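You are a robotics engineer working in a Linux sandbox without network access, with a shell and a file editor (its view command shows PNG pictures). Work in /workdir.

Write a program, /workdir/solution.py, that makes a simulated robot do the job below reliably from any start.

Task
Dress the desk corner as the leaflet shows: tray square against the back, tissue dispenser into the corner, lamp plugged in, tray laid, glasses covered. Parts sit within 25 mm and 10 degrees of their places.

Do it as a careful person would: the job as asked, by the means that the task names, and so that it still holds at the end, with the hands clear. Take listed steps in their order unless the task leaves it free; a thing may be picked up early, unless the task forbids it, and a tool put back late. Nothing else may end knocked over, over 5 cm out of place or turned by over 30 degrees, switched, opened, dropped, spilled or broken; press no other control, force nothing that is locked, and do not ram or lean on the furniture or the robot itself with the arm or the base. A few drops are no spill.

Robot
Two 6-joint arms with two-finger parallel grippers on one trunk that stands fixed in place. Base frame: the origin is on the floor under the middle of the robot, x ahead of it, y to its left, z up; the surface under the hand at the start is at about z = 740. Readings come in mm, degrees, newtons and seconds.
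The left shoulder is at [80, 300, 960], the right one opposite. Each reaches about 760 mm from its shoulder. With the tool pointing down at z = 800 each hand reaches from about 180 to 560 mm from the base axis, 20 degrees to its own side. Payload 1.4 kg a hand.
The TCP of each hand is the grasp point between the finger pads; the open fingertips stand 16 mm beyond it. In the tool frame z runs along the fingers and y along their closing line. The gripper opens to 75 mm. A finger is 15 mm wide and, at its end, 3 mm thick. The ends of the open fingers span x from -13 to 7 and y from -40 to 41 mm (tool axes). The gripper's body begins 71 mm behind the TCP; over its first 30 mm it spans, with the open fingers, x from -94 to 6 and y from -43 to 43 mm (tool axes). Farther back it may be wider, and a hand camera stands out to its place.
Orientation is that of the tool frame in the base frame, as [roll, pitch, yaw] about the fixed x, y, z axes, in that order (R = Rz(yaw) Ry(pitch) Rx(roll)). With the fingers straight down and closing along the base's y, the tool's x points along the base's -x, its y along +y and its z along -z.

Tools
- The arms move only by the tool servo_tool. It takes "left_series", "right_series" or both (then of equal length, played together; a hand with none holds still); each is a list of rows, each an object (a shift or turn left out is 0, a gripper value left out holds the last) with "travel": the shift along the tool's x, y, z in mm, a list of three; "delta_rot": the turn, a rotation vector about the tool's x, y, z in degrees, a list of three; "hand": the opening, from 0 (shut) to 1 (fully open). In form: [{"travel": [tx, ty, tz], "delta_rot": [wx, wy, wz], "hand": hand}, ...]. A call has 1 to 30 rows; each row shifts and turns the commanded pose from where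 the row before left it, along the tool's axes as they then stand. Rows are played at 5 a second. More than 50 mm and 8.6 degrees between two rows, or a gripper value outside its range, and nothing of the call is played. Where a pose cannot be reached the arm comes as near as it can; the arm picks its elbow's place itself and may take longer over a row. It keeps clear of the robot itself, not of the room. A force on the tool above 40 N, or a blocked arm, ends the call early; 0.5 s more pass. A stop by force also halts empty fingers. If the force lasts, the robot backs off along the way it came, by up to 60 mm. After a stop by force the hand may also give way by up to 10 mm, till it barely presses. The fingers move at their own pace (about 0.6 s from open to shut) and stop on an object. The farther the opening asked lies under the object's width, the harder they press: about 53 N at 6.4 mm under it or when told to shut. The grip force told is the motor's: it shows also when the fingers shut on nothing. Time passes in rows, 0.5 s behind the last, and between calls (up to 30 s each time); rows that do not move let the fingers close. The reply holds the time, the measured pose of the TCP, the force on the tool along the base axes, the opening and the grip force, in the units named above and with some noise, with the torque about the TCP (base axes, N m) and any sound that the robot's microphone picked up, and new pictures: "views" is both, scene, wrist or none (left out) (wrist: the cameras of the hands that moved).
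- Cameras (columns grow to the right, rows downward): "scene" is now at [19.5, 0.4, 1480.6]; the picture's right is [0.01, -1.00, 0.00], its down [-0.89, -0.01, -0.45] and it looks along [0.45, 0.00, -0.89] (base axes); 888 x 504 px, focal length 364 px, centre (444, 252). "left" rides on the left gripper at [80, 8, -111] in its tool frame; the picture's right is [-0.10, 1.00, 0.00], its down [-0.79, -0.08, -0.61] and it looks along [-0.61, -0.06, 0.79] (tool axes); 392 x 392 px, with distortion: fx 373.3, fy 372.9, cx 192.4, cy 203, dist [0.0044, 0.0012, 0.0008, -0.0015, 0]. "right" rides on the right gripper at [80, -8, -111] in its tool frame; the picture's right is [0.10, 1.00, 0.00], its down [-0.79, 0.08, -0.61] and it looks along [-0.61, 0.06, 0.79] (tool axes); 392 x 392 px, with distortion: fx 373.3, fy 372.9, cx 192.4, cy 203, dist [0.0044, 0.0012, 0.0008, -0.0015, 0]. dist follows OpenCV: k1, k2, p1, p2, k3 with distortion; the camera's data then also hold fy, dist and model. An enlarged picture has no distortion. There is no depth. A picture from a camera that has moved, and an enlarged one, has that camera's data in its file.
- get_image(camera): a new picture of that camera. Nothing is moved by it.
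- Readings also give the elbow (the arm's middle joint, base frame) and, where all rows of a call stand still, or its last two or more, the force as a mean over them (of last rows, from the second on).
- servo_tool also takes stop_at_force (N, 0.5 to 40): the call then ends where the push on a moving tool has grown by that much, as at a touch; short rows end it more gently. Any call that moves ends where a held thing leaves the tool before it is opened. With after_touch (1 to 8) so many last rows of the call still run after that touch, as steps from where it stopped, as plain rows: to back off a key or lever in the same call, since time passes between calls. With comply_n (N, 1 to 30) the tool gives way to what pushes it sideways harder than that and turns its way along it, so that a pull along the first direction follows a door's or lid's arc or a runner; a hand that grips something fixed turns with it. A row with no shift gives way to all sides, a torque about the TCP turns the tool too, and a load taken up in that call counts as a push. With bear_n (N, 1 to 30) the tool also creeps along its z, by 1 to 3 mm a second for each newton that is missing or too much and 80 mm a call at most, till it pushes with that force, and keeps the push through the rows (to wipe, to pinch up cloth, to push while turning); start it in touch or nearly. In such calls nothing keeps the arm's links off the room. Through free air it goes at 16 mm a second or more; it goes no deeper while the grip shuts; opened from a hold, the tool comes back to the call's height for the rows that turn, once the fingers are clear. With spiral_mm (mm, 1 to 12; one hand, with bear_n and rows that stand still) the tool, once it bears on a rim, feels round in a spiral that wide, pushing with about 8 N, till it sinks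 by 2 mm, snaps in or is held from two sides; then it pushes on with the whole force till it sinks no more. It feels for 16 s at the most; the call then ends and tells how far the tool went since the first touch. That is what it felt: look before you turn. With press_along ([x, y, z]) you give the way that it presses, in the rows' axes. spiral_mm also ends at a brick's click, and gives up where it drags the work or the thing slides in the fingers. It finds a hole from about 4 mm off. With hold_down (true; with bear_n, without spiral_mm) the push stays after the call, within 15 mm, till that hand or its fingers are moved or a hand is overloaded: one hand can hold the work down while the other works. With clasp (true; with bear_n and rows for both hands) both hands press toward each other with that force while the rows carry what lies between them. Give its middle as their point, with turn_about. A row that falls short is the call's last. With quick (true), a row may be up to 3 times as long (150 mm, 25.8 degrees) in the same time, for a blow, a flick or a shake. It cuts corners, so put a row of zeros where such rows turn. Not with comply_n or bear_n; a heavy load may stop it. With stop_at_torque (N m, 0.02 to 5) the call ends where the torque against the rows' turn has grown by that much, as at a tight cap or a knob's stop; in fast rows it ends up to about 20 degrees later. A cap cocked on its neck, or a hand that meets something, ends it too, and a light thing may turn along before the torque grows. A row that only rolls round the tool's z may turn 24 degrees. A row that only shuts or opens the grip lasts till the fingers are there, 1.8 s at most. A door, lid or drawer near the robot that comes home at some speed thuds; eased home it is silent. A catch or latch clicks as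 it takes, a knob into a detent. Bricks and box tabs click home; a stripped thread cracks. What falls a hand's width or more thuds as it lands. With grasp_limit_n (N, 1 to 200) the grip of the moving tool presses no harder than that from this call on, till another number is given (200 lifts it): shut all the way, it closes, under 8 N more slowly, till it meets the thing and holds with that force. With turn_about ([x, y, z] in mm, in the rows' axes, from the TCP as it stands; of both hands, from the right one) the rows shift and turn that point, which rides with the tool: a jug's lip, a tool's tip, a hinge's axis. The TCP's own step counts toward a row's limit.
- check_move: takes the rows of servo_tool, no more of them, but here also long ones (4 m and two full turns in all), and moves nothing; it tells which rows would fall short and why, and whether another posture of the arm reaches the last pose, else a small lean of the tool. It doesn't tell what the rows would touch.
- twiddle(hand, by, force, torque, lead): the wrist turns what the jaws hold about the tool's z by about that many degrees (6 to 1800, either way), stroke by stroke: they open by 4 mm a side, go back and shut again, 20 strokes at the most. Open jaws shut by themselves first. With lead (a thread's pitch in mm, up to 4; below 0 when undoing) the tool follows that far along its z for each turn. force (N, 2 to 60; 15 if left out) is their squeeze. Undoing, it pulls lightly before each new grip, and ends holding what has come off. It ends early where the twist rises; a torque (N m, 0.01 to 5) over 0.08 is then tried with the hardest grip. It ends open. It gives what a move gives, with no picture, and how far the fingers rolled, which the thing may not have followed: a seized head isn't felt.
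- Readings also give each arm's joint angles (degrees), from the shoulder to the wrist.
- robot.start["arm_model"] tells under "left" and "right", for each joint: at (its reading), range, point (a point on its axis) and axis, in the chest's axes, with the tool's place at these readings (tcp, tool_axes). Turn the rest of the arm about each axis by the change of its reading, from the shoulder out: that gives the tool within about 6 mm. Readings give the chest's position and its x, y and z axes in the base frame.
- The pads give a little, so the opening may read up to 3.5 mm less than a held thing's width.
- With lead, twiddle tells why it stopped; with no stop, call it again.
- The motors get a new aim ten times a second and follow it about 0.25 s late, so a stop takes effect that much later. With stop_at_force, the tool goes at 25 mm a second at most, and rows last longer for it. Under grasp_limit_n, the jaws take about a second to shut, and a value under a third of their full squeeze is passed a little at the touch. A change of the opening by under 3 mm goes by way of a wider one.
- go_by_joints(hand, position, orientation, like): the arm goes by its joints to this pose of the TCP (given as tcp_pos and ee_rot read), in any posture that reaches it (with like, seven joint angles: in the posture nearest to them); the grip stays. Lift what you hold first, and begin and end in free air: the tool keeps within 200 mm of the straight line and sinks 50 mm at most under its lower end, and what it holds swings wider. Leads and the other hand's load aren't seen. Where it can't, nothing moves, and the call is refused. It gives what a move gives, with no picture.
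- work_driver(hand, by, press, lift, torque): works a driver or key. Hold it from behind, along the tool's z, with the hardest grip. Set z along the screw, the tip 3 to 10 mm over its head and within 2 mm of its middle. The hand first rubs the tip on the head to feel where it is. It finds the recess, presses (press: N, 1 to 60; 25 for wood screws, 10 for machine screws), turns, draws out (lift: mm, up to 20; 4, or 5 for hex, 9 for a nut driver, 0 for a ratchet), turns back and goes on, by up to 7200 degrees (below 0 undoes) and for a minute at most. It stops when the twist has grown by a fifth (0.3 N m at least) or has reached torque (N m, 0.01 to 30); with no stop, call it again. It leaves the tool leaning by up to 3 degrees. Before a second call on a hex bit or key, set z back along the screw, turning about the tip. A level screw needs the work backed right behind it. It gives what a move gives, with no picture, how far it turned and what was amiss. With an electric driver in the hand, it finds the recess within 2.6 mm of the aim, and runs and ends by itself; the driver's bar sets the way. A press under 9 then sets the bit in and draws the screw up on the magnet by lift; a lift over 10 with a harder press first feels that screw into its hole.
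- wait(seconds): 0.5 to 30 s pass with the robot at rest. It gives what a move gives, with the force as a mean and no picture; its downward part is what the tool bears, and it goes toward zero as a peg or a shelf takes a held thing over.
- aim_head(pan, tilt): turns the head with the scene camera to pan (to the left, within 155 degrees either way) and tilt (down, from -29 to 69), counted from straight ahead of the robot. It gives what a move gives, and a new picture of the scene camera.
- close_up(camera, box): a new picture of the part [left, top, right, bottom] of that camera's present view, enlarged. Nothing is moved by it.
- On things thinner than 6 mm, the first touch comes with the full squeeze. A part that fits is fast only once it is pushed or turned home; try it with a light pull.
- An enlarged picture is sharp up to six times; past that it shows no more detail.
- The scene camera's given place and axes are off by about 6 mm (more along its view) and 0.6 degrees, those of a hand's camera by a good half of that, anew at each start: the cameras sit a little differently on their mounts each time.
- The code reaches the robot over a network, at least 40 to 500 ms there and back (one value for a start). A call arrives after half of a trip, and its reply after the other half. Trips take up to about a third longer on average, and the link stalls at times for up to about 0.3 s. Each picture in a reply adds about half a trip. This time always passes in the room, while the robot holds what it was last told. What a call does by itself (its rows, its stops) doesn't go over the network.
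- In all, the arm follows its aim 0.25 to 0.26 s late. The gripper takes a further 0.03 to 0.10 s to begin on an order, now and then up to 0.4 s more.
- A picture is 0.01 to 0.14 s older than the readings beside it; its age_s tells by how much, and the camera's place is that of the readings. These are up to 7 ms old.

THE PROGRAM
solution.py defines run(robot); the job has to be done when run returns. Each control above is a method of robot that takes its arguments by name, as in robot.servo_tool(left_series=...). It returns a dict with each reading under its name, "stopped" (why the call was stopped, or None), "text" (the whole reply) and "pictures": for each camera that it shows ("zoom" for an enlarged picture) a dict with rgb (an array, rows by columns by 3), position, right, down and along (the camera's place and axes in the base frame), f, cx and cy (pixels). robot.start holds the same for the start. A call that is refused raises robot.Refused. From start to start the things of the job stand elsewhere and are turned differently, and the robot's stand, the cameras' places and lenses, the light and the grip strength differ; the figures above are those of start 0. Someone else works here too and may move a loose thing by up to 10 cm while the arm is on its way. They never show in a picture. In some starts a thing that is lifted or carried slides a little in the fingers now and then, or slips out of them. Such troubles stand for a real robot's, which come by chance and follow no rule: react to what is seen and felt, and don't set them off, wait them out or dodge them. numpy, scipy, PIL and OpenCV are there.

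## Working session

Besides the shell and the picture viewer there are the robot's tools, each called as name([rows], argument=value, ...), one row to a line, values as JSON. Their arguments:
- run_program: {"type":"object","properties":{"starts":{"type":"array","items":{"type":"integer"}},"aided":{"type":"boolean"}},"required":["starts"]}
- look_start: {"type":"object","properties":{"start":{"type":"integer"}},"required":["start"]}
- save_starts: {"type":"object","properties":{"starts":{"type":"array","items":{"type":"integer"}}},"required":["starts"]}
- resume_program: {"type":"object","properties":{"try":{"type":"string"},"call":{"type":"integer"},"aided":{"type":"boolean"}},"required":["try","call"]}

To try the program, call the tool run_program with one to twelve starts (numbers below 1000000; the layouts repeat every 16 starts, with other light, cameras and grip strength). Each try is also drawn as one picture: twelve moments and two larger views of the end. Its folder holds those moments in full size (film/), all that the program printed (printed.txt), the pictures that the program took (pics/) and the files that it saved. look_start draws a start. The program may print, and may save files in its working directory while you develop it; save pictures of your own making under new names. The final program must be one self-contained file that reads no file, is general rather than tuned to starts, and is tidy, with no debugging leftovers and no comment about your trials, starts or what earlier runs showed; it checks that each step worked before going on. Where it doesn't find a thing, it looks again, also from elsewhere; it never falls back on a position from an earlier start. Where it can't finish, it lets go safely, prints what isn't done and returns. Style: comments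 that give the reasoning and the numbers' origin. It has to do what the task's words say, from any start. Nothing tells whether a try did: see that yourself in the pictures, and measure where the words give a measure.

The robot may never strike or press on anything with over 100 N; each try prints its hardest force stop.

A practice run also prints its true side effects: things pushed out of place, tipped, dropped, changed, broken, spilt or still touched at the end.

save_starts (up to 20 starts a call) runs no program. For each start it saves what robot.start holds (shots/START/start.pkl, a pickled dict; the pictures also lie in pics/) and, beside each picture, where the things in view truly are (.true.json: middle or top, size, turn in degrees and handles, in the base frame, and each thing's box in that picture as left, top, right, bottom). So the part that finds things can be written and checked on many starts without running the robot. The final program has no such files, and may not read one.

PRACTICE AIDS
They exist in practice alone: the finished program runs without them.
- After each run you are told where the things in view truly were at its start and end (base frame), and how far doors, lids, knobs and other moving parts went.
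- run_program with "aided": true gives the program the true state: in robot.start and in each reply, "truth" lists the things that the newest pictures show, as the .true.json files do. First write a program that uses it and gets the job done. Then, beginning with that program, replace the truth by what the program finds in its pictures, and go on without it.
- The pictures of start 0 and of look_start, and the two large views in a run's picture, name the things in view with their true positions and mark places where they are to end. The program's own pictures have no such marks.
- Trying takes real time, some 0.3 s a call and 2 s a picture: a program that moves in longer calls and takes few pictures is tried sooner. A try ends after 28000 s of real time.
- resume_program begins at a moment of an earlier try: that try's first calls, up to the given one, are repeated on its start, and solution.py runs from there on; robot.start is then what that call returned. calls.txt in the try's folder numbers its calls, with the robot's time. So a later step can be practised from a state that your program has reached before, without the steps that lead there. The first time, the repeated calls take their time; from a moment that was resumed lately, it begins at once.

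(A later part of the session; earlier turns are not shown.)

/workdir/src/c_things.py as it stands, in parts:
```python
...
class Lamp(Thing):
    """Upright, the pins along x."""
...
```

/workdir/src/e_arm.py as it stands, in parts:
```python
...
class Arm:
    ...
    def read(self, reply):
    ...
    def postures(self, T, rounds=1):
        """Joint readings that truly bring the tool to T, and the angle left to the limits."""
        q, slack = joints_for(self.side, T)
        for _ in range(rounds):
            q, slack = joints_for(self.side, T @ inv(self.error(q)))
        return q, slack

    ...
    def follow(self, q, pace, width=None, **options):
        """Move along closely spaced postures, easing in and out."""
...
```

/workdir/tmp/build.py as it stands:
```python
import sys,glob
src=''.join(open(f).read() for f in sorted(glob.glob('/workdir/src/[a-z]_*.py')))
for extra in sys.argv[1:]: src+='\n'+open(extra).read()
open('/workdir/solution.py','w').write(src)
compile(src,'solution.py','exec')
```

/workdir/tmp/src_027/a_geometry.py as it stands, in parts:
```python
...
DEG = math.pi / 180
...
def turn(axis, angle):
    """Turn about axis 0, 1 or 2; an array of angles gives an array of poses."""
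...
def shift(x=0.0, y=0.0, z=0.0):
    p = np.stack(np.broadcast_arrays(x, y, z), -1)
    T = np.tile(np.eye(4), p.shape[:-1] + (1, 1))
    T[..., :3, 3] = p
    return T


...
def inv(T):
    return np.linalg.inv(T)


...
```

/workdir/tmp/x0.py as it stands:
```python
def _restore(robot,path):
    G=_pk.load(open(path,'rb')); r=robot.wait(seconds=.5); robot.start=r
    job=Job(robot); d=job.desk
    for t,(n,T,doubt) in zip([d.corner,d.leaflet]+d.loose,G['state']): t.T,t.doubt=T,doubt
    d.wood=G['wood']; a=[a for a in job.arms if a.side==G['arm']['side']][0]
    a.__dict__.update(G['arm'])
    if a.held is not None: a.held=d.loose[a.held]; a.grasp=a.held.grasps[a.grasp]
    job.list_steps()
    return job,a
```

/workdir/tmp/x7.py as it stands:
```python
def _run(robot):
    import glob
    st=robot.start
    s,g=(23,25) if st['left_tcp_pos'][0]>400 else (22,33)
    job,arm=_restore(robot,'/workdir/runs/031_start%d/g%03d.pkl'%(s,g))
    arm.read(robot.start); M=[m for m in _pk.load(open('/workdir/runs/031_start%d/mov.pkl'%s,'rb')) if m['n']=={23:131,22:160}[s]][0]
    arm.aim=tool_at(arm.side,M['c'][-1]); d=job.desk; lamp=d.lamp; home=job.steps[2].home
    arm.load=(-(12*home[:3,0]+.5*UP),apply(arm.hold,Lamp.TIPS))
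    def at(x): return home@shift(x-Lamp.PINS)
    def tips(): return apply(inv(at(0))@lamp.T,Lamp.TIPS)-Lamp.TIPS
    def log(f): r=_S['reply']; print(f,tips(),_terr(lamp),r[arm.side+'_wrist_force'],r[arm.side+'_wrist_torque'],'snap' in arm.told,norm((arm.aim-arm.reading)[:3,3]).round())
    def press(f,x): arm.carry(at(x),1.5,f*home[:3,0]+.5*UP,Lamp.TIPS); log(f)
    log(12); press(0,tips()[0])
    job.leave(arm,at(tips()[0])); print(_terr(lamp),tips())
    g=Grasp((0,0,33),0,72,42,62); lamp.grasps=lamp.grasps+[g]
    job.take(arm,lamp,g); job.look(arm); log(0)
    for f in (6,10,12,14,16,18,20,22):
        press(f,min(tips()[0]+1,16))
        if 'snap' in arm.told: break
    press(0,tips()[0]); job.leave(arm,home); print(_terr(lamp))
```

```bash
cd /workdir; python3 - <<'E'
s=open('tmp/x7.py').read()
s=s.replace('''    for f in (6,10,12,14,16,18,20,22):
        press(f,min(tips()[0]+1,16))
        if 'snap' in arm.told: break
''','''    for f in (8,12,14,16,18,20,22):
        press(f,min(tips()[0]+1,16))
        if 'snap' in arm.told: break
        if f>=12:
            t=np.linspace(0,1,40); a=1.5*DEG*np.sin(math.pi*t)
            W=shift(*Lamp.TIPS)@turn(1,a*np.cos(4*math.pi*t))@turn(2,a*np.sin(4*math.pi*t))@shift(*-Lamp.TIPS)
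            arm.follow(arm.postures(at(min(tips()[0]+1,16))@W@inv(arm.hold),2)[0],5); log('w')
            if 'snap' in arm.told: break
''')
open('tmp/x7.py','w').write(s)
E
python3 tmp/build.py tmp/dev.py tmp/x0.py tmp/x7.py
```

```text
(no output)
```

resume_program(try="031_start23", call=131, aided=true)

```text
start 23: the program ran to its end; ended at 312 s after 27 calls; force stops 0; side effects: none; picture: runs/034_start23/film.png
truly, at the start (base frame, mm): guest tray middle [461.0, -4.0, 749.0], turned -86.0 degrees; tissue dispenser middle [410.0, 266.0, 769.0], turned -6.0 degrees; mini water bottle middle [422.0, -263.0, 808.0], turned -46.0 degrees; small tumbler middle [572.0, -278.0, 781.0], turned -147.0 degrees; glass cover middle [320.0, -305.0, 748.0], turned -116.0 degrees; mini water bottle middle [450.0, -479.0, 808.0], turned -89.0 degrees; small tumbler middle [464.0, -402.0, 781.0], turned -76.0 degrees; glass cover middle [315.0, -436.0, 748.0], turned 176.0 degrees; television handset middle [456.0, 549.0, 749.0], turned -76.0 degrees; plug-in lamp middle [337.0, 451.0, 771.0], turned -90.0 degrees
truly, at the end (base frame, mm): guest tray middle [476.0, -10.0, 749.0], turned -90.0 degrees; tissue dispenser middle [495.0, 326.0, 769.0], turned 0.0 degrees; mini water bottle middle [422.0, -263.0, 808.0], turned -46.0 degrees; small tumbler middle [572.0, -278.0, 781.0], turned -147.0 degrees; glass cover middle [320.0, -305.0, 748.0], turned -116.0 degrees; mini water bottle middle [450.0, -479.0, 808.0], turned -89.0 degrees; small tumbler middle [464.0, -402.0, 781.0], turned -76.0 degrees; glass cover middle [315.0, -436.0, 748.0], turned 176.0 degrees; television handset middle [456.0, 549.0, 749.0], turned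 -76.0 degrees; plug-in lamp middle [588.0, -10.0, 825.0], turned -90.0 degrees
12 [15.7  3.3  1.7] (4,1,1,0d tilt91) [-15.2, 1.4, -0.4] [0.08, -0.02, 0.06] False 85.0
0 [12.   0.8 -0.5] (0,-1,-1,0d tilt90) [-3.1, 1.3, 0.5] [-0.06, -0.03, 0.03] False 5.0
(-1,-2,-1,-0d tilt90) [11.3 -0.4  0.1]
0 [11.4 -0.1  0.6] (-1,-2,-0,1d tilt90) [-0.8, 0.4, -0.4] [-0.07, -0.1, 0.04] False 3.0
8 [11.1 -0.5 -0.1] (-1,-2,-1,1d tilt90) [-11.2, 1.3, 1.2] [-0.03, -0.01, -0.08] False 42.0
12 [10.9 -0.7  0. ] (-1,-2,-1,-0d tilt89) [-15.2, 1.5, 1.2] [0.0, 0.09, -0.06] False 61.0
w [12.6 -1.3 -0.1] (-1,-3,-1,0d tilt90) [-13.0, 2.2, 2.6] [0.17, 0.25, -0.1] False 62.0
14 [13.5 -1.4  0.4] (-1,-3,-0,0d tilt90) [-14.6, -0.2, 0.0] [0.15, 0.07, 0.02] False 72.0
w [14.9 -1.6  0.4] (-1,-3,-0,-0d tilt90) [-11.6, -1.7, -0.8] [0.15, 0.1, 0.1] True 72.0
0 [14.4 -2.2  0.9] (-2,-4,0,-0d tilt90) [1.3, -0.3, -1.7] [0.09, -0.25, 0.12] False 11.0
(-2,-2,-0,-0d tilt90)
calls 27 cpu 2
```

resume_program(try="031_start22", call=160, aided=true)

```text
start 22: the program ran to its end; ended at 393 s after 24 calls; force stops 0; side effects: none; picture: runs/035_start22/film.png
truly, at the start (base frame, mm): guest tray middle [491.0, -58.0, 749.0], turned -104.0 degrees; tissue dispenser middle [500.0, 226.0, 769.0], turned -11.0 degrees; mini water bottle middle [532.0, -463.0, 808.0], turned 178.0 degrees; small tumbler middle [525.0, -297.0, 781.0], turned -76.0 degrees; glass cover middle [395.0, -378.0, 748.0], turned -109.0 degrees; mini water bottle middle [623.0, -414.0, 808.0], turned 161.0 degrees; small tumbler middle [514.0, -386.0, 781.0], turned -178.0 degrees; glass cover middle [512.0, -546.0, 748.0], turned 72.0 degrees; television handset middle [521.0, 469.0, 749.0], turned 127.0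 degrees; plug-in lamp middle [383.0, 421.0, 771.0], turned -100.0 degrees
truly, at the end (base frame, mm): guest tray middle [526.0, -62.0, 749.0], turned -90.0 degrees; tissue dispenser middle [546.0, 276.0, 769.0], turned 0.0 degrees; mini water bottle middle [532.0, -463.0, 808.0], turned 178.0 degrees; mini water bottle middle [623.0, -414.0, 808.0], turned 161.0 degrees; television handset middle [521.0, 469.0, 749.0], turned 127.0 degrees; plug-in lamp middle [637.0, -60.0, 825.0], turned -91.0 degrees
12 [14.1 -1.6  2.8] (4,-2,3,-0d tilt92) [-15.4, -0.9, -0.1] [-0.07, 0.07, 0.01] False 83.0
0 [11.3  0.4  0.9] (1,0,0,0d tilt91) [-5.6, -2.8, 0.7] [0.08, -0.11, 0.03] False 5.0
(0,0,-0,-0d tilt91) [10.2  0.2  0.1]
0 [10.9  1.   0.5] (1,0,-0,1d tilt90) [-3.0, -1.1, 0.1] [0.11, -0.13, -0.02] False 6.0
8 [10.3  2.  -0.9] (-1,2,-1,2d tilt91) [-14.8, -2.8, 1.1] [0.12, -0.05, 0.09] False 47.0
12 [10.3  2.8 -1.2] (-1,2,-2,2d tilt91) [-14.9, -0.7, 0.2] [0.06, -0.07, 0.09] False 70.0
w [13.   3.  -0.6] (-0,3,-1,1d tilt91) [-9.5, 1.1, -1.8] [-0.01, 0.09, 0.08] False 74.0
14 [13.5  2.8 -0.7] (-1,2,-1,1d tilt90) [-13.3, 0.4, -1.6] [-0.05, -0.01, -0.06] True 89.0
0 [13.1  3.5  0.5] (-1,3,0,2d tilt90) [2.4, -0.3, -1.4] [0.03, 0.08, 0.07] False 8.0
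(-2,1,-0,2d tilt90)
calls 24 cpu 1
```

```bash
cd /workdir && ls && wc -l src/* && cat src/h_task.py
```

```text
data
pics
runs
shots
solution.py
src
start0
tmp
   184 src/a_geometry.py
   282 src/b_vision.py
   252 src/c_things.py
   122 src/d_kinematics.py
   233 src/e_arm.py
   252 src/f_desk.py
   217 src/g_plan.py
   424 src/h_task.py
  1966 total


# ---------------------------------------------------------------------------
# The job
# ---------------------------------------------------------------------------
class Step:
    """A place on the leaflet, in the corner's frame, and the things that can fill it."""

    def __init__(self, name, things, corner, x, y, z, on=None):
        self.name, self.things, self.home, self.on = name, things, corner.T @ shift(x, y, z), on
        self.rounds, self.tries, self.accepted = 0, 0, False  # rounds: moves of any kind; tries: those into the place
        for thing in things:
            thing.homes.append(self.home)

    def goal(self):
        under = self.on and self.on.filled_by(1)
        return shift(*(under.T - self.on.home)[:2, 3]) @ self.home if under else self.home

    def filled_by(self, share):
        """The thing that sits here within this share of the task's 25 mm and 10 degrees."""
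        for thing in self.things:
            if thing.T is not None:
                off = inv(self.goal()) @ thing.T
                turned = abs(wrap(yaw_of(off), thing.period)) if thing.period else 0
                if norm(off[:3, 3]) < share * thing.allowance and max(turned, tilt_of(off)) < share * 10 * DEG:
                    return thing
        return None

    def done(self):
        """Well inside the limits is wanted; once it was, or after three tries, inside them will do."""
        self.accepted = self.filled_by(0.85 if self.accepted or self.tries >= 3 else 0.4) is not None
        return self.accepted


class Job:
    def __init__(self, robot):
        self.robot, self.desk = robot, Desk(robot)
        self.arms, self.steps, self.finished = [Arm(robot, side) for side in SIDES], [], False
        self.looks_left, self.unsearched = 70, 1.0  # for lost things: how many looks, and what they have left open

    def list_steps(self):
        """The leaflet's steps in its order; the places were measured on its plan of the desk."""
        desk, corner, floor = self.desk, self.desk.corner, Tray.FLOOR
        sides = (("left", 105), ("right", -105))
        glasses = [Step(f"the {side} tumbler", desk.tumblers, corner, -180, y, floor) for side, y in sides]
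        self.steps = [Step("the tray", [desk.tray], corner, -133.5, 0, 0),
                      Step("the tissue dispenser", [desk.dispenser], corner, -114, 336, 0),
                      Step("the lamp", [desk.lamp], corner, -23.5, 0, 53.5),
                      *[Step(f"the {side} bottle", desk.bottles, corner, -64, y, floor) for side, y in sides],
                      Step("the remote", [desk.remote], corner, -149, 0, floor), *glasses,
                      *[Step(f"the {side} cover", desk.covers, corner, -180, y, floor + Cover.SEAT, glass)
                        for (side, y), glass in zip(sides, glasses)]]

    # -- getting about ------------------------------------------------------
    def go(self, arm, T):
        self.park(*[other for other in self.arms if other is not arm])
        arm.follow(plan_route(arm, T, self.desk.solids(arm.held)), STEADY if arm.held else BRISK)

    def park(self, *arms):
        for arm in arms:
            if not arm.is_parked:
                goal = tool_at(arm.side, arm.parked) @ arm.error(arm.parked)
                arm.follow(plan_route(arm, goal, self.desk.solids(arm.held)), BRISK)
                arm.reset_aim(arm.parked)

    def look(self, arm, wanted=None):
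        """Glance with the hand camera; unless a board hides it, the wanted thing has to be where expected."""
        view, sightings = self.desk.glance(arm)
        if wanted in sightings and sightings[wanted].gone:
            wanted.lose()
            self.desk.seek_missing(view, 5)
            raise Trouble(f"the {wanted.name} is not where it was")
        return view

    def vantages(self, arm, radii, turns, cants):
        """Poses high over the desk, from which the hand camera looks down."""
        choices = grid(range(-60, 61, 20), radii, (950, 1010), turns, (-15, 0, 15, 30), cants)
        poses = from_polar(arm.side, choices * (DEG, 1, 1, DEG, DEG, DEG))
        poses = poses[joints_for(arm.side, poses)[1] > 0]
        q, slack = arm.postures(poses)
        return poses[(slack > 4 * DEG) & (arm.clearance(q, OPEN, self.desk.solids()) > 30)]

    def shown_from(self, arm, poses, points):
        """For each pose, how well the hand camera would show each point between and above the fingers."""
        shown, hulls = [], self.desk.hulls()
        for camera in poses @ arm.mount:
            right, down, ahead = apply(inv(camera), points).T
            seen = (np.abs(right) < 0.42 * ahead) & (down > -0.45 * ahead) & (down < 0.02 * ahead)
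            for hull in hulls:
                seen[seen] = ~hull.hides(camera[:3, 3], points[seen], -3)
            shown.append(seen * np.minimum(400 / np.maximum(ahead, 1), 1) ** 2)  # beyond 400 mm things get small
        return np.array(shown)

    def get_bearings(self, arm):
        """Learn the arm's errors from three far-apart views of what the scene camera has found."""
        poses = self.vantages(arm, (250, 330, 410), (-50, 0, 50), [0])
        marks = np.vstack([apply(thing.T, thing.skin[::3]) for thing in self.desk.known(self.desk.leaflet)])
        merit, q = np.sqrt(self.shown_from(arm, poses, marks).sum(1)), arm.postures(poses)[0]
        for _ in range(3):
            k = merit.argmax()
            self.go(arm, poses[k])
            self.desk.seek_missing(self.look(arm), 3)
            merit *= np.minimum(norm(q - q[k]) / (70 * DEG), 1)

    def hunt(self):
        """Look for lost things with the hand cameras, first where they were and where the scene camera can't see."""
        desk = self.desk
        places = desk.places(25, 20) + 15 * UP
        worth = np.where(np.any([hull.hides(desk.scene_pose[:3, 3], places) for hull in desk.hulls()], 0), 1, 0.03)
        for thing in desk.missing():
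            if thing.lost_at is not None:  # it may have been moved by 100 mm
                worth *= 1 + 30 * np.exp(-(norm((places - thing.lost_at)[:, :2]) / 100) ** 2)
        worth *= norm(np.c_[places[:, 0] - 60, np.abs(places[:, 1]) - 300]) < 700  # the arms' reach
        # Only a hand that is turned or canted brings its camera far enough to see down behind the boards.
        poses = [self.vantages(arm, (300, 400, 470, 530), (-100, -60, 0, 60, 100), (-25, 0, 25)) for arm in self.arms]
        shown = np.vstack([self.shown_from(arm, own, places) for arm, own in zip(self.arms, poses)])
        options = [(arm, T) for arm, own in zip(self.arms, poses) for T in own]
        for _ in range(min(14, self.looks_left)):
            k = (shown @ (worth * self.unsearched) * [1 if arm.is_parked else 1.5 for arm, _ in options]).argmax()
            arm, T = options[k]
            self.looks_left, self.unsearched = self.looks_left - 1, self.unsearched * (1 - 0.9 * shown[k])
            self.go(arm, T)
            desk.seek_missing(self.look(arm), 5)
            if not desk.missing():
                self.unsearched = 1.0
                return

    # -- taking and leaving -------------------------------------------------
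    def take(self, arm, thing, grasp, turned=0.0):
        swing, arm.grasp = turn(2, turned) @ grasp.swing, grasp
        in_thing = swing @ grasp.T
        arm.grip(grasp.opening)
        T = thing.T @ in_thing
        self.go(arm, plan_approach(arm, T, apply(T, PINCH), self.desk.solids(thing)))
        self.look(arm, thing)
        # A second look from close by, with the fingers not yet round it.
        T = thing.T @ in_thing
        arm.reach(between(arm.T, T, 3)[1])
        self.look(arm, thing)
        T = thing.T @ in_thing
        arm.reach(T, 8)
        arm.settle(T)
        miss = twist_of(inv(arm.T) @ T)
        if norm(miss[:3]) > 5:
            raise Trouble(f"the fingers met something on the way to the {thing.name}")
        arm.grip(0 if grasp.opening > grasp.size else OPEN, thing.squeeze)
        print("DEV took", thing.name, arm.width, miss[:3])
        if not grasp.fits(arm.width):
            raise Trouble(f"the {thing.name} was not caught")
        # The pads centre it and square it; what is left of the miss lies in their plane.
        thing.T = thing.T @ swing
        arm.held, arm.hold = thing, twist(miss * (1, 0, 1, 0, 1, 0)) @ inv(grasp.T)

    def leave(self, arm, T):
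        """Let go of the load, which rests in the pose T, and draw back."""
        thing, grasp = arm.held, arm.grasp
        arm.relax()
        arm.held, thing.T, thing.doubt = None, T, 3
        arm.grip(grasp.opening)
        arm.reach(plan_approach(arm, arm.T, apply(arm.T, PINCH), self.desk.solids(thing)), 10)
        self.look(arm)

    def stand(self, arm, height):
        self.leave(arm, standing(*arm.held.T[:2, 3], height, yaw_of(arm.held.T)))

    def lower(self, arm, place, height):
        """From this height over the place, bring the load down till it rests there."""
        above = shift(0, 0, height) @ place
        arm.carry(above)
        arm.settle(above @ inv(arm.hold))
        arm.carry(place, 3)
        arm.carry(place, push=-1.5 * UP)
        print("DEV put", arm.held.name, twist_of(inv(place) @ arm.held.T) * (1, 1, 1, 57, 57, 57))
        return arm.held.T[2, 3] - place[2, 3] < 5

    def set_down(self, arm, place):
        self.go(arm, shift(0, 0, LIFT) @ place @ inv(arm.hold))
        self.look(arm)
        if not self.lower(arm, place, 7):
            self.desk.uneven.append(place)
            raise Trouble(f"something lies under the {arm.held.name}")

    def transfer(self, move, step=None):
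        arm, thing, desk = move.arm, move.thing, self.desk
        print("DEV move", arm.side, thing.name, round(move.cost, 1), move.place[:3, 3], move.final, thing.grasps.index(move.grasp))
        self.take(arm, thing, move.grasp, move.take_turn)
        arm.carry(shift(0, 0, LIFT) @ thing.T, 8)
        self.look(arm)
        if move.final:
            step.tries += 1
        if move.final and thing is desk.lamp:
            return self.plug_in(arm, step.goal())
        if move.final and step.on:
            return self.cover(arm, move.place, step)
        if move.final and thing is desk.dispenser:
            # It comes down clear of both boards and is then slid against them.
            into_corner = desk.corner.T[:3, :3] @ (1, 1, 0)
            self.set_down(arm, shift(*-14 * into_corner) @ move.place)
            arm.carry(move.place, 3, 0.7 * into_corner)
            arm.carry(move.place, push=2.5 * into_corner - UP)
        else:
            self.set_down(arm, move.place)
        self.stand(arm, move.place[2, 3])

    def plug_in(self, arm, home):
        """Line the pins up by sight, let them find their holes under a light push, then press them home."""
        def at(depth):
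            return home @ shift(depth - Lamp.PINS)

        def depth():
            return apply(inv(at(0)) @ arm.held.T, Lamp.TIPS)[0] - Lamp.TIPS[0]

        def press(force, goal):
            arm.carry(at(goal), 1.5, force * home[:3, 0] + Lamp.weight * UP, Lamp.TIPS)
            print("DEV tips", apply(inv(at(0)) @ arm.held.T, Lamp.TIPS) - Lamp.TIPS, force, _terr(arm.held))

        def entered():
            """The pins go in by 7 mm or so before they meet the contacts."""
            for force in (2.5, 5, 8):
                press(force, max(depth(), 0))
            return depth() > 4.5

        self.go(arm, at(-45) @ inv(arm.hold))
        self.look(arm)
        for _ in range(3):
            for gap in (14, 5):
                arm.carry(at(-gap))
                self.look(arm)
            arm.settle(at(-3) @ inv(arm.hold), 0.5)
            self.look(arm)
            press(0, 0)
            if entered():
                break
            # The tips bear on the face.  A spiral, wider upward where the sight is less sure, finds the holes.
            press(3, depth())
            t = np.linspace(0, 1, 60)
            offsets = shift(0, 4 * t * np.sin(7 * math.pi * t), 6 * t * np.cos(7 * math.pi * t))
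            arm.follow(arm.postures(at(depth()) @ offsets @ inv(arm.hold), 2)[0], 2)
            if entered():
                break
        else:
            raise Trouble("the lamp's pins did not find their holes")
        # The contacts give way at about 16 N; much over 20 N bends the soft wrist till the servo gives up.
        for force in (12, 15, 17, 19, 21, 23):
            if not self.attempt(press, force, min(depth() + 1, Lamp.PINS)) or "snap" in arm.told:
                break
        if "snap" not in arm.told:
            raise Trouble("the lamp did not snap in")
        press(0, depth())
        self.leave(arm, home)

    def cover(self, arm, place, step):
        """The cover has 2.5 mm of play on the glass, so it is lined up by sight from just above."""
        def seat():
            return shift(*(step.goal() - place)[:3, 3]) @ place

        self.go(arm, shift(0, 0, LIFT) @ seat() @ inv(arm.hold))
        self.look(arm)
        for _ in range(3):
            arm.carry(shift(0, 0, 24) @ seat())
            self.look(arm)
            arm.settle(shift(0, 0, 22) @ seat() @ inv(arm.hold))
            self.look(arm)
            if self.lower(arm, seat(), 20):
                return self.stand(arm, place[2, 3])
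        raise Trouble("the cover does not go over the glass")

    def boxes_in(self, solids, thing):
        """Whether these solids would touch the thing, or leave no good grasp of it."""
        gap = gaps(solids, apply(thing.T[None], thing.skin), 0)[0]
        if not 10 < gap < FAR:
            return gap < FAR
        now, then = [min(take_costs(arm, thing, self.desk.solids(thing) + more)[0].min() for arm in self.arms)
                     for more in ([], solids)]
        return then > now + 4

    def move_aside(self, thing, keep_out=()):
        wanted = [solid for step in self.steps[1:] if thing not in step.things
                  for solid in step.things[0].solids_at(step.home)]
        move = plan_move(self.desk, self.arms, thing, [], [*keep_out, *wanted])
        if move is None:
            raise Trouble(f"the {thing.name} is in the way and can't be moved")
        self.transfer(move)

    def slide_tray(self, step):
        desk, tray = self.desk, self.desk.tray
        way, blockers = plan_slide(desk)
        if blockers:
            return self.move_aside(blockers[0], [Tray.bulk.at(T) for T in way])
        options = []
        for arm in self.arms:
            costs = grasp_costs(arm, tray, tray.grasps, way, desk.solids(tray))[0]
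            for grasp, cost in zip(tray.grasps, costs.T):
                count = np.r_[cost, np.inf].argmax()  # how far along the way this grasp can follow
                if count > 3:
                    from_front = apply(inv(desk.corner.T) @ way[-1] @ grasp.T, PINCH)[0] < -240
                    merit = count + (4 + 2 * from_front) * (count == len(way)) - cost[0] - cost[:count].mean()
                    options.append((merit, arm, grasp, count))
        if not options:
            raise Trouble("no rim of the tray can be reached")
        _, arm, grasp, count = max(options, key=lambda option: option[0])
        print("DEV slide", arm.side, count, tray.grasps.index(grasp), grasp.T[:3, 3])
        self.take(arm, tray, grasp)
        moved = np.cumsum(np.r_[0, norm(np.diff(apply(way, tray.skin), axis=0)).max(1)])[:count]
        for leg in np.unique(moved // 50):  # after each 50 mm, see how it has slewed in the grip
            place = way[:count][moved // 50 == leg][-1]
            arm.carry(place, 8, Tray.DRAG * unit((place - tray.T)[:3, 3]), np.zeros(3))
            self.look(arm)
            print("DEV tray", (tray.T - place)[:2, 3], twist_of(inv(arm.T) @ tray.T @ inv(arm.hold))[2:] * (1, 57, 57, 57), _terr(tray))
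        if count == len(way):
            step.tries += 1
            arm.carry(way[-1], push=4.5 * desk.corner.T[:3, 0], point=np.zeros(3))  # the board squares it
            print("DEV tray", (tray.T - place)[:2, 3], _terr(tray))
        self.stand(arm, DESK_Z)

    # -- the whole ------------------------------------------------------------
    def work_on(self, step):
        desk = self.desk
        placed = [other.filled_by(0.85) for other in self.steps if other is not step]
        things = [thing for thing in step.things if thing not in placed]
        if all(thing.T is None for thing in things):
            raise Trouble(f"{step.name} can't be found")
        if things[0] is desk.tray:
            return self.slide_tray(step)
        goal = step.goal()
        for other in desk.known(desk.corner, desk.leaflet, desk.tray, *placed):
            if other not in things and self.boxes_in(things[0].solids_at(goal), other):
                return self.move_aside(other)
        goals = [goal, goal @ turn(2, math.pi)] if things[0].period == math.pi else [goal]
        moves = [plan_move(desk, self.arms, thing, goals) for thing in things if thing.T is not None]
        move = min(filter(None, moves), key=lambda move: move.cost, default=None)
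        if move is None:
            raise Trouble(f"no way was found to bring {step.name}")
        self.transfer(move, step)

    def put_away(self, arm):
        """Stand the load at the nearest free place that the grasp allows."""
        thing = arm.held
        if not thing.lifted:
            return self.stand(arm, DESK_Z)
        if thing is self.desk.lamp and norm((thing.T - thing.homes[0])[:3, 3]) < 30:  # its pins may be in the socket
            arm.carry(thing.homes[0] @ shift(-30))
            if norm((thing.T - thing.homes[0])[:3, 3]) < 8:
                return self.leave(arm, thing.homes[0])
        self.attempt(arm.carry, shift(0, 0, 20) @ thing.T)
        places, costs = stopovers(self.desk, thing, [])
        more, turns = grasp_costs(arm, thing, [arm.grasp], places, self.desk.solids(thing), 30 * DEG)
        k = (costs + more[:, 0]).argmin()
        self.set_down(arm, places[k] @ turn(2, turns[k, 0]))
        self.stand(arm, places[k, 2, 3])

    def let_down(self, arm):
        """The last resort: straight down till the load bears on something; there it is given up."""
        drop = arm.held.T[2, 3] - DESK_Z
        arm.forget_load()
        arm.reach(shift(0, 0, -drop) @ arm.T, GENTLE, stop_at_force=8)

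    def draw_back(self, arm):
        if not arm.is_parked:
            arm.relax()
            arm.grip(arm.grasp.opening if arm.grasp else OPEN)
            arm.reach(plan_approach(arm, arm.T, apply(arm.T, PINCH), self.desk.solids()), 10)

    def attempt(self, action, *arguments):
        """Returns whether the action went through."""
        try:
            action(*arguments)
            return True
        except (Trouble, self.robot.Refused) as trouble:
            print(trouble)
            return False

    def recover(self):
        """Empty the hands and draw them back from whatever they were at."""
        for arm in self.arms:
            clear = False
            arm.mishaps[arm.grasp] += not arm.is_parked
            for way_out in (self.put_away, self.put_away, self.let_down):
                if arm.held and not arm.grasp.fits(arm.width):
                    arm.forget_load()
                if arm.held:
                    clear = self.attempt(way_out, arm) and way_out == self.put_away
            if not clear:
                self.attempt(self.draw_back, arm)

    def prepare(self):
        for arm in self.arms:  # the hands start over a desk of which nothing is known, so they rise before they swing
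            arm.follow(np.linspace(arm.q, np.r_[arm.q[0], arm.parked[1:]], 12), BRISK)
            arm.reset_aim(arm.parked)
            arm.calibrate_mount()
        self.desk.find_corner()
        self.list_steps()

    def next_move(self):
        """Look over the desk and make one move toward the first step that isn't done."""
        self.park(*self.arms)
        self.desk.survey()
        step = next((step for step in self.steps if not step.done()), None)
        self.finished = step is None or step.rounds >= 10
        if not self.finished:
            step.rounds += 1
            if self.desk.missing():  # all of them, lest a load is set on one
                self.hunt()
            self.work_on(step)

    def work(self):
        for arm in self.arms:
            if not self.attempt(self.get_bearings, arm):
                self.recover()
        troubles = 0
        while not self.finished and troubles < 20:
            if not self.attempt(self.next_move):
                troubles += 1
                self.recover()


def run(robot):
    job = Job(robot)
    if not job.attempt(job.prepare):
        print("Not done: the whole job")
        return
    job.work()
    left = [step.name for step in job.steps if not step.done()]
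    print("Not done: " + ", ".join(left) if left else "The desk corner is dressed.")
```

```bash
cd /workdir && cat tmp/x7.py && cat tmp/x0.py && cat tmp/dev.py && cat tmp/build.py && cat tmp/ed.py
```

```text
def _run(robot):
    import glob
    st=robot.start
    s,g=(23,25) if st['left_tcp_pos'][0]>400 else (22,33)
    job,arm=_restore(robot,'/workdir/runs/031_start%d/g%03d.pkl'%(s,g))
    arm.read(robot.start); M=[m for m in _pk.load(open('/workdir/runs/031_start%d/mov.pkl'%s,'rb')) if m['n']=={23:131,22:160}[s]][0]
    arm.aim=tool_at(arm.side,M['c'][-1]); d=job.desk; lamp=d.lamp; home=job.steps[2].home
    arm.load=(-(12*home[:3,0]+.5*UP),apply(arm.hold,Lamp.TIPS))
    def at(x): return home@shift(x-Lamp.PINS)
    def tips(): return apply(inv(at(0))@lamp.T,Lamp.TIPS)-Lamp.TIPS
    def log(f): r=_S['reply']; print(f,tips(),_terr(lamp),r[arm.side+'_wrist_force'],r[arm.side+'_wrist_torque'],'snap' in arm.told,norm((arm.aim-arm.reading)[:3,3]).round())
    def press(f,x): arm.carry(at(x),1.5,f*home[:3,0]+.5*UP,Lamp.TIPS); log(f)
    log(12); press(0,tips()[0])
    job.leave(arm,at(tips()[0])); print(_terr(lamp),tips())
    g=Grasp((0,0,33),0,72,42,62); lamp.grasps=lamp.grasps+[g]
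    job.take(arm,lamp,g); job.look(arm); log(0)
    for f in (8,12,14,16,18,20,22):
        press(f,min(tips()[0]+1,16))
        if 'snap' in arm.told: break
        if f>=12:
            t=np.linspace(0,1,40); a=1.5*DEG*np.sin(math.pi*t)
            W=shift(*Lamp.TIPS)@turn(1,a*np.cos(4*math.pi*t))@turn(2,a*np.sin(4*math.pi*t))@shift(*-Lamp.TIPS)
            arm.follow(arm.postures(at(min(tips()[0]+1,16))@W@inv(arm.hold),2)[0],5); log('w')
            if 'snap' in arm.told: break
    press(0,tips()[0]); job.leave(arm,home); print(_terr(lamp))
def _restore(robot,path):
    G=_pk.load(open(path,'rb')); r=robot.wait(seconds=.5); robot.start=r
    job=Job(robot); d=job.desk
    for t,(n,T,doubt) in zip([d.corner,d.leaflet]+d.loose,G['state']): t.T,t.doubt=T,doubt
    d.wood=G['wood']; a=[a for a in job.arms if a.side==G['arm']['side']][0]
    a.__dict__.update(G['arm'])
    if a.held is not None: a.held=d.loose[a.held]; a.grasp=a.held.grasps[a.grasp]
    job.list_steps()
    return job,a
# ---- dev harness
import pickle as _pk, time as _tm, os as _os, traceback as _tb
np.set_printoptions(linewidth=200,suppress=True,precision=1)
_NAMES={'tray':'guest tray','tissue dispenser':'tissue dispenser','bottle':'mini water bottle','lamp':'plug-in lamp','cover':'glass cover','remote':'television handset','tumbler':'small tumbler'}
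_S={'n':0,'truth':[], 'calls':0}
_LOG=open('dev.txt','w')
def dlog(*a): print(*a,file=_LOG,flush=True)
_print=print
def print(*a,**k):
    if 'file' in k: return _print(*a,**k)
    dlog('#%d'%_S['calls'],*a)
    if not str(a[0]).startswith('DEV'): _print(*a,**k)
class _Spy:
    def __init__(s,r): s._r=r; s.start=r.start; s.Refused=r.Refused
    def __getattr__(s,name):
        f=getattr(s._r,name)
        def g(**k):
            _S['calls']+=1
            r=f(**k)
            if r.get('truth'): _S['truth']=r['truth']
            _S['reply']=r
            odd=[l for l in r.get('text','').splitlines() if not l.startswith(('left_','right_','chest','head','time','taken','left joints allow','right joints allow','truth'))]
            if (odd and name!='close_up') or r.get('stopped'): dlog('#%d'%_S['calls'],'REPLY',name,'|'.join(odd)[:300])
            return r
        return g
def _terr(t):
    tr=[x for x in _S['truth'] if x['name']==_NAMES.get(t.name)]
    if not tr or t.T is None: return ''
    mid=apply(t.T,(1.6 if t.name=='lamp' else 0,0,(t.skin[:,2].max())/2))
    x=min(tr,key=lambda x:norm(np.array(x['centre'])-mid))
    s='(%.0f,%.0f,%.0f'%tuple(mid-x['centre'])
    if t.period: s+=',%.0fd'%(wrap(yaw_of(t.T)-(x['yaw']+(0 if t.name.startswith('tis') else 90))*DEG,t.period)/DEG)
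    return s+(' tilt%d'%x['tilt'] if x.get('tilt') else '')+')'
def _draw(v,desk,things,k=1):
    im=cv2.resize(v.rgb,None,fx=k,fy=k,interpolation=cv2.INTER_CUBIC)
    for t in things:
        if t.T is None: continue
        for u in (v.project(t.guess(t.T,1,desk.hulls(t)).edges_in(v)[:,:3])+.5)*k-.5: cv2.circle(im,(int(u[0]*16),int(u[1]*16)),16,(255,0,0),-1,cv2.LINE_AA,4)
    return im
def _state(desk): return [(t.name,None if t.T is None else t.T.copy(),t.doubt) for t in [desk.corner,desk.leaflet]+desk.loose]
def _armstate(arm,desk): return dict({k:getattr(arm,k) for k in('side','errors','covariance','hold','q','mount','reading','width','aim','load')},held=desk.loose.index(arm.held) if arm.held else None,grasp=arm.held.grasps.index(arm.grasp) if arm.held else None)
_g=Desk.glance
def _glance(self,arm,*a,**k):
    n=_S['n']=_S['n']+1; before=_state(self); ab=_armstate(arm,self); T0=arm.T; self.last_hand=None
    view,S=_g(self,arm,*a,**k); h=self.last_hand; d=twist_of(inv(T0)@arm.T)
    _pk.dump(dict(pic=_S['reply'].get('pictures',{}).get(arm.side),reply={k:v for k,v in _S['reply'].items() if k not in('pictures','truth')},state=before,after=_state(self),arm=ab,truth=_S['truth'],wood=dict(self.wood)),open('g%03d.pkl'%n,'wb'))
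    cv2.imwrite('g%03d.jpg'%n,_draw(view,self,self.known(),1.5)[...,::-1])
    dlog('#%d'%_S['calls'],'g%03d'%n,arm.side[0],arm.T[:3,3].round(),'d',d[:3],d[3:]/DEG,'n%d sh%.2f u%.1f'%(h.seen,h.share,norm(h.u)) if h else '',*['%s%s:%.1f/%.1f/%.1f%s'%('*' if t is arm.held else '',t.name[:3],s.colour,s.guess.share,s.visible,_terr(t) if s.stays else 'X'+_terr(t)) for t,s in S.items() if s.visible>.3 or s.guess.seen>12 or t is arm.held])
    return view,S
Desk.glance=_glance
_snd=Arm.send
_MOV=[]
def _send(self,poses,*a,**k):
    q0,c0=self.q,joints_for(self.side,self.aim)[0]
    try: return _snd(self,poses,*a,**k)
    finally: _MOV.append(dict(n=_S['calls'],side=self.side,q0=q0,c0=c0,c=joints_for(self.side,poses)[0],q=self.q,held=self.held and self.held.name,k=k))
Arm.send=_send
_s=Desk.survey
def _survey(self,*a,**k):
    n=_S['n']=_S['n']+1; before=_state(self); tr=[]; oc=self.robot.close_up
    def cu(**k):
        r=oc(**k); tr.extend(r.get('truth') or []); return r
    self.robot.__dict__['close_up']=cu
    try: view=_s(self,*a,**k)
    finally: del self.robot.__dict__['close_up']
    _S['truth']=tr
    _pk.dump(dict(rgb=view.rgb,f=view.f,centre=view.centre,T=view.T,state=before,after=_state(self),truth=tr,wood=dict(self.wood)),open('s%03d.pkl'%n,'wb'))
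    cv2.imwrite('s%03d.jpg'%n,_draw(view,self,self.known())[100:850,100:1676,::-1])
    dlog('#%d'%_S['calls'],'s%03d'%n,*['%s%s'%(t.name[:3],'MISSING' if t.T is None else _terr(t) or '-') for t in self.loose])
    return view
Desk.survey=_survey
if 'run' in globals():
    _run=run
    def run(robot):
        t=_tm.process_time()
        try: _run(_Spy(robot))
        except Exception: print(_tb.format_exc()[-1500:])
        _pk.dump(_MOV,open('mov.pkl','wb')); print('calls',_S['calls'],'cpu %.0f'%(_tm.process_time()-t))
import sys,glob
src=''.join(open(f).read() for f in sorted(glob.glob('/workdir/src/[a-z]_*.py')))
for extra in sys.argv[1:]: src+='\n'+open(extra).read()
open('/workdir/solution.py','w').write(src)
compile(src,'solution.py','exec')
def sub(path,*pairs):
    s=open(path).read()
    for a,b in zip(pairs[::2],pairs[1::2]):
        assert s.count(a)==1,(path,s.count(a),a[:70]); s=s.replace(a,b)
    open(path,'w').write(s)
def cut(path,start,end,new):
    s=open(path).read(); assert s.count(start)==1,(path,s.count(start),start); i=s.index(start); j=s.index(end,i+len(start)) if end else len(s)
    open(path,'w').write(s[:i]+new+s[j:])
```

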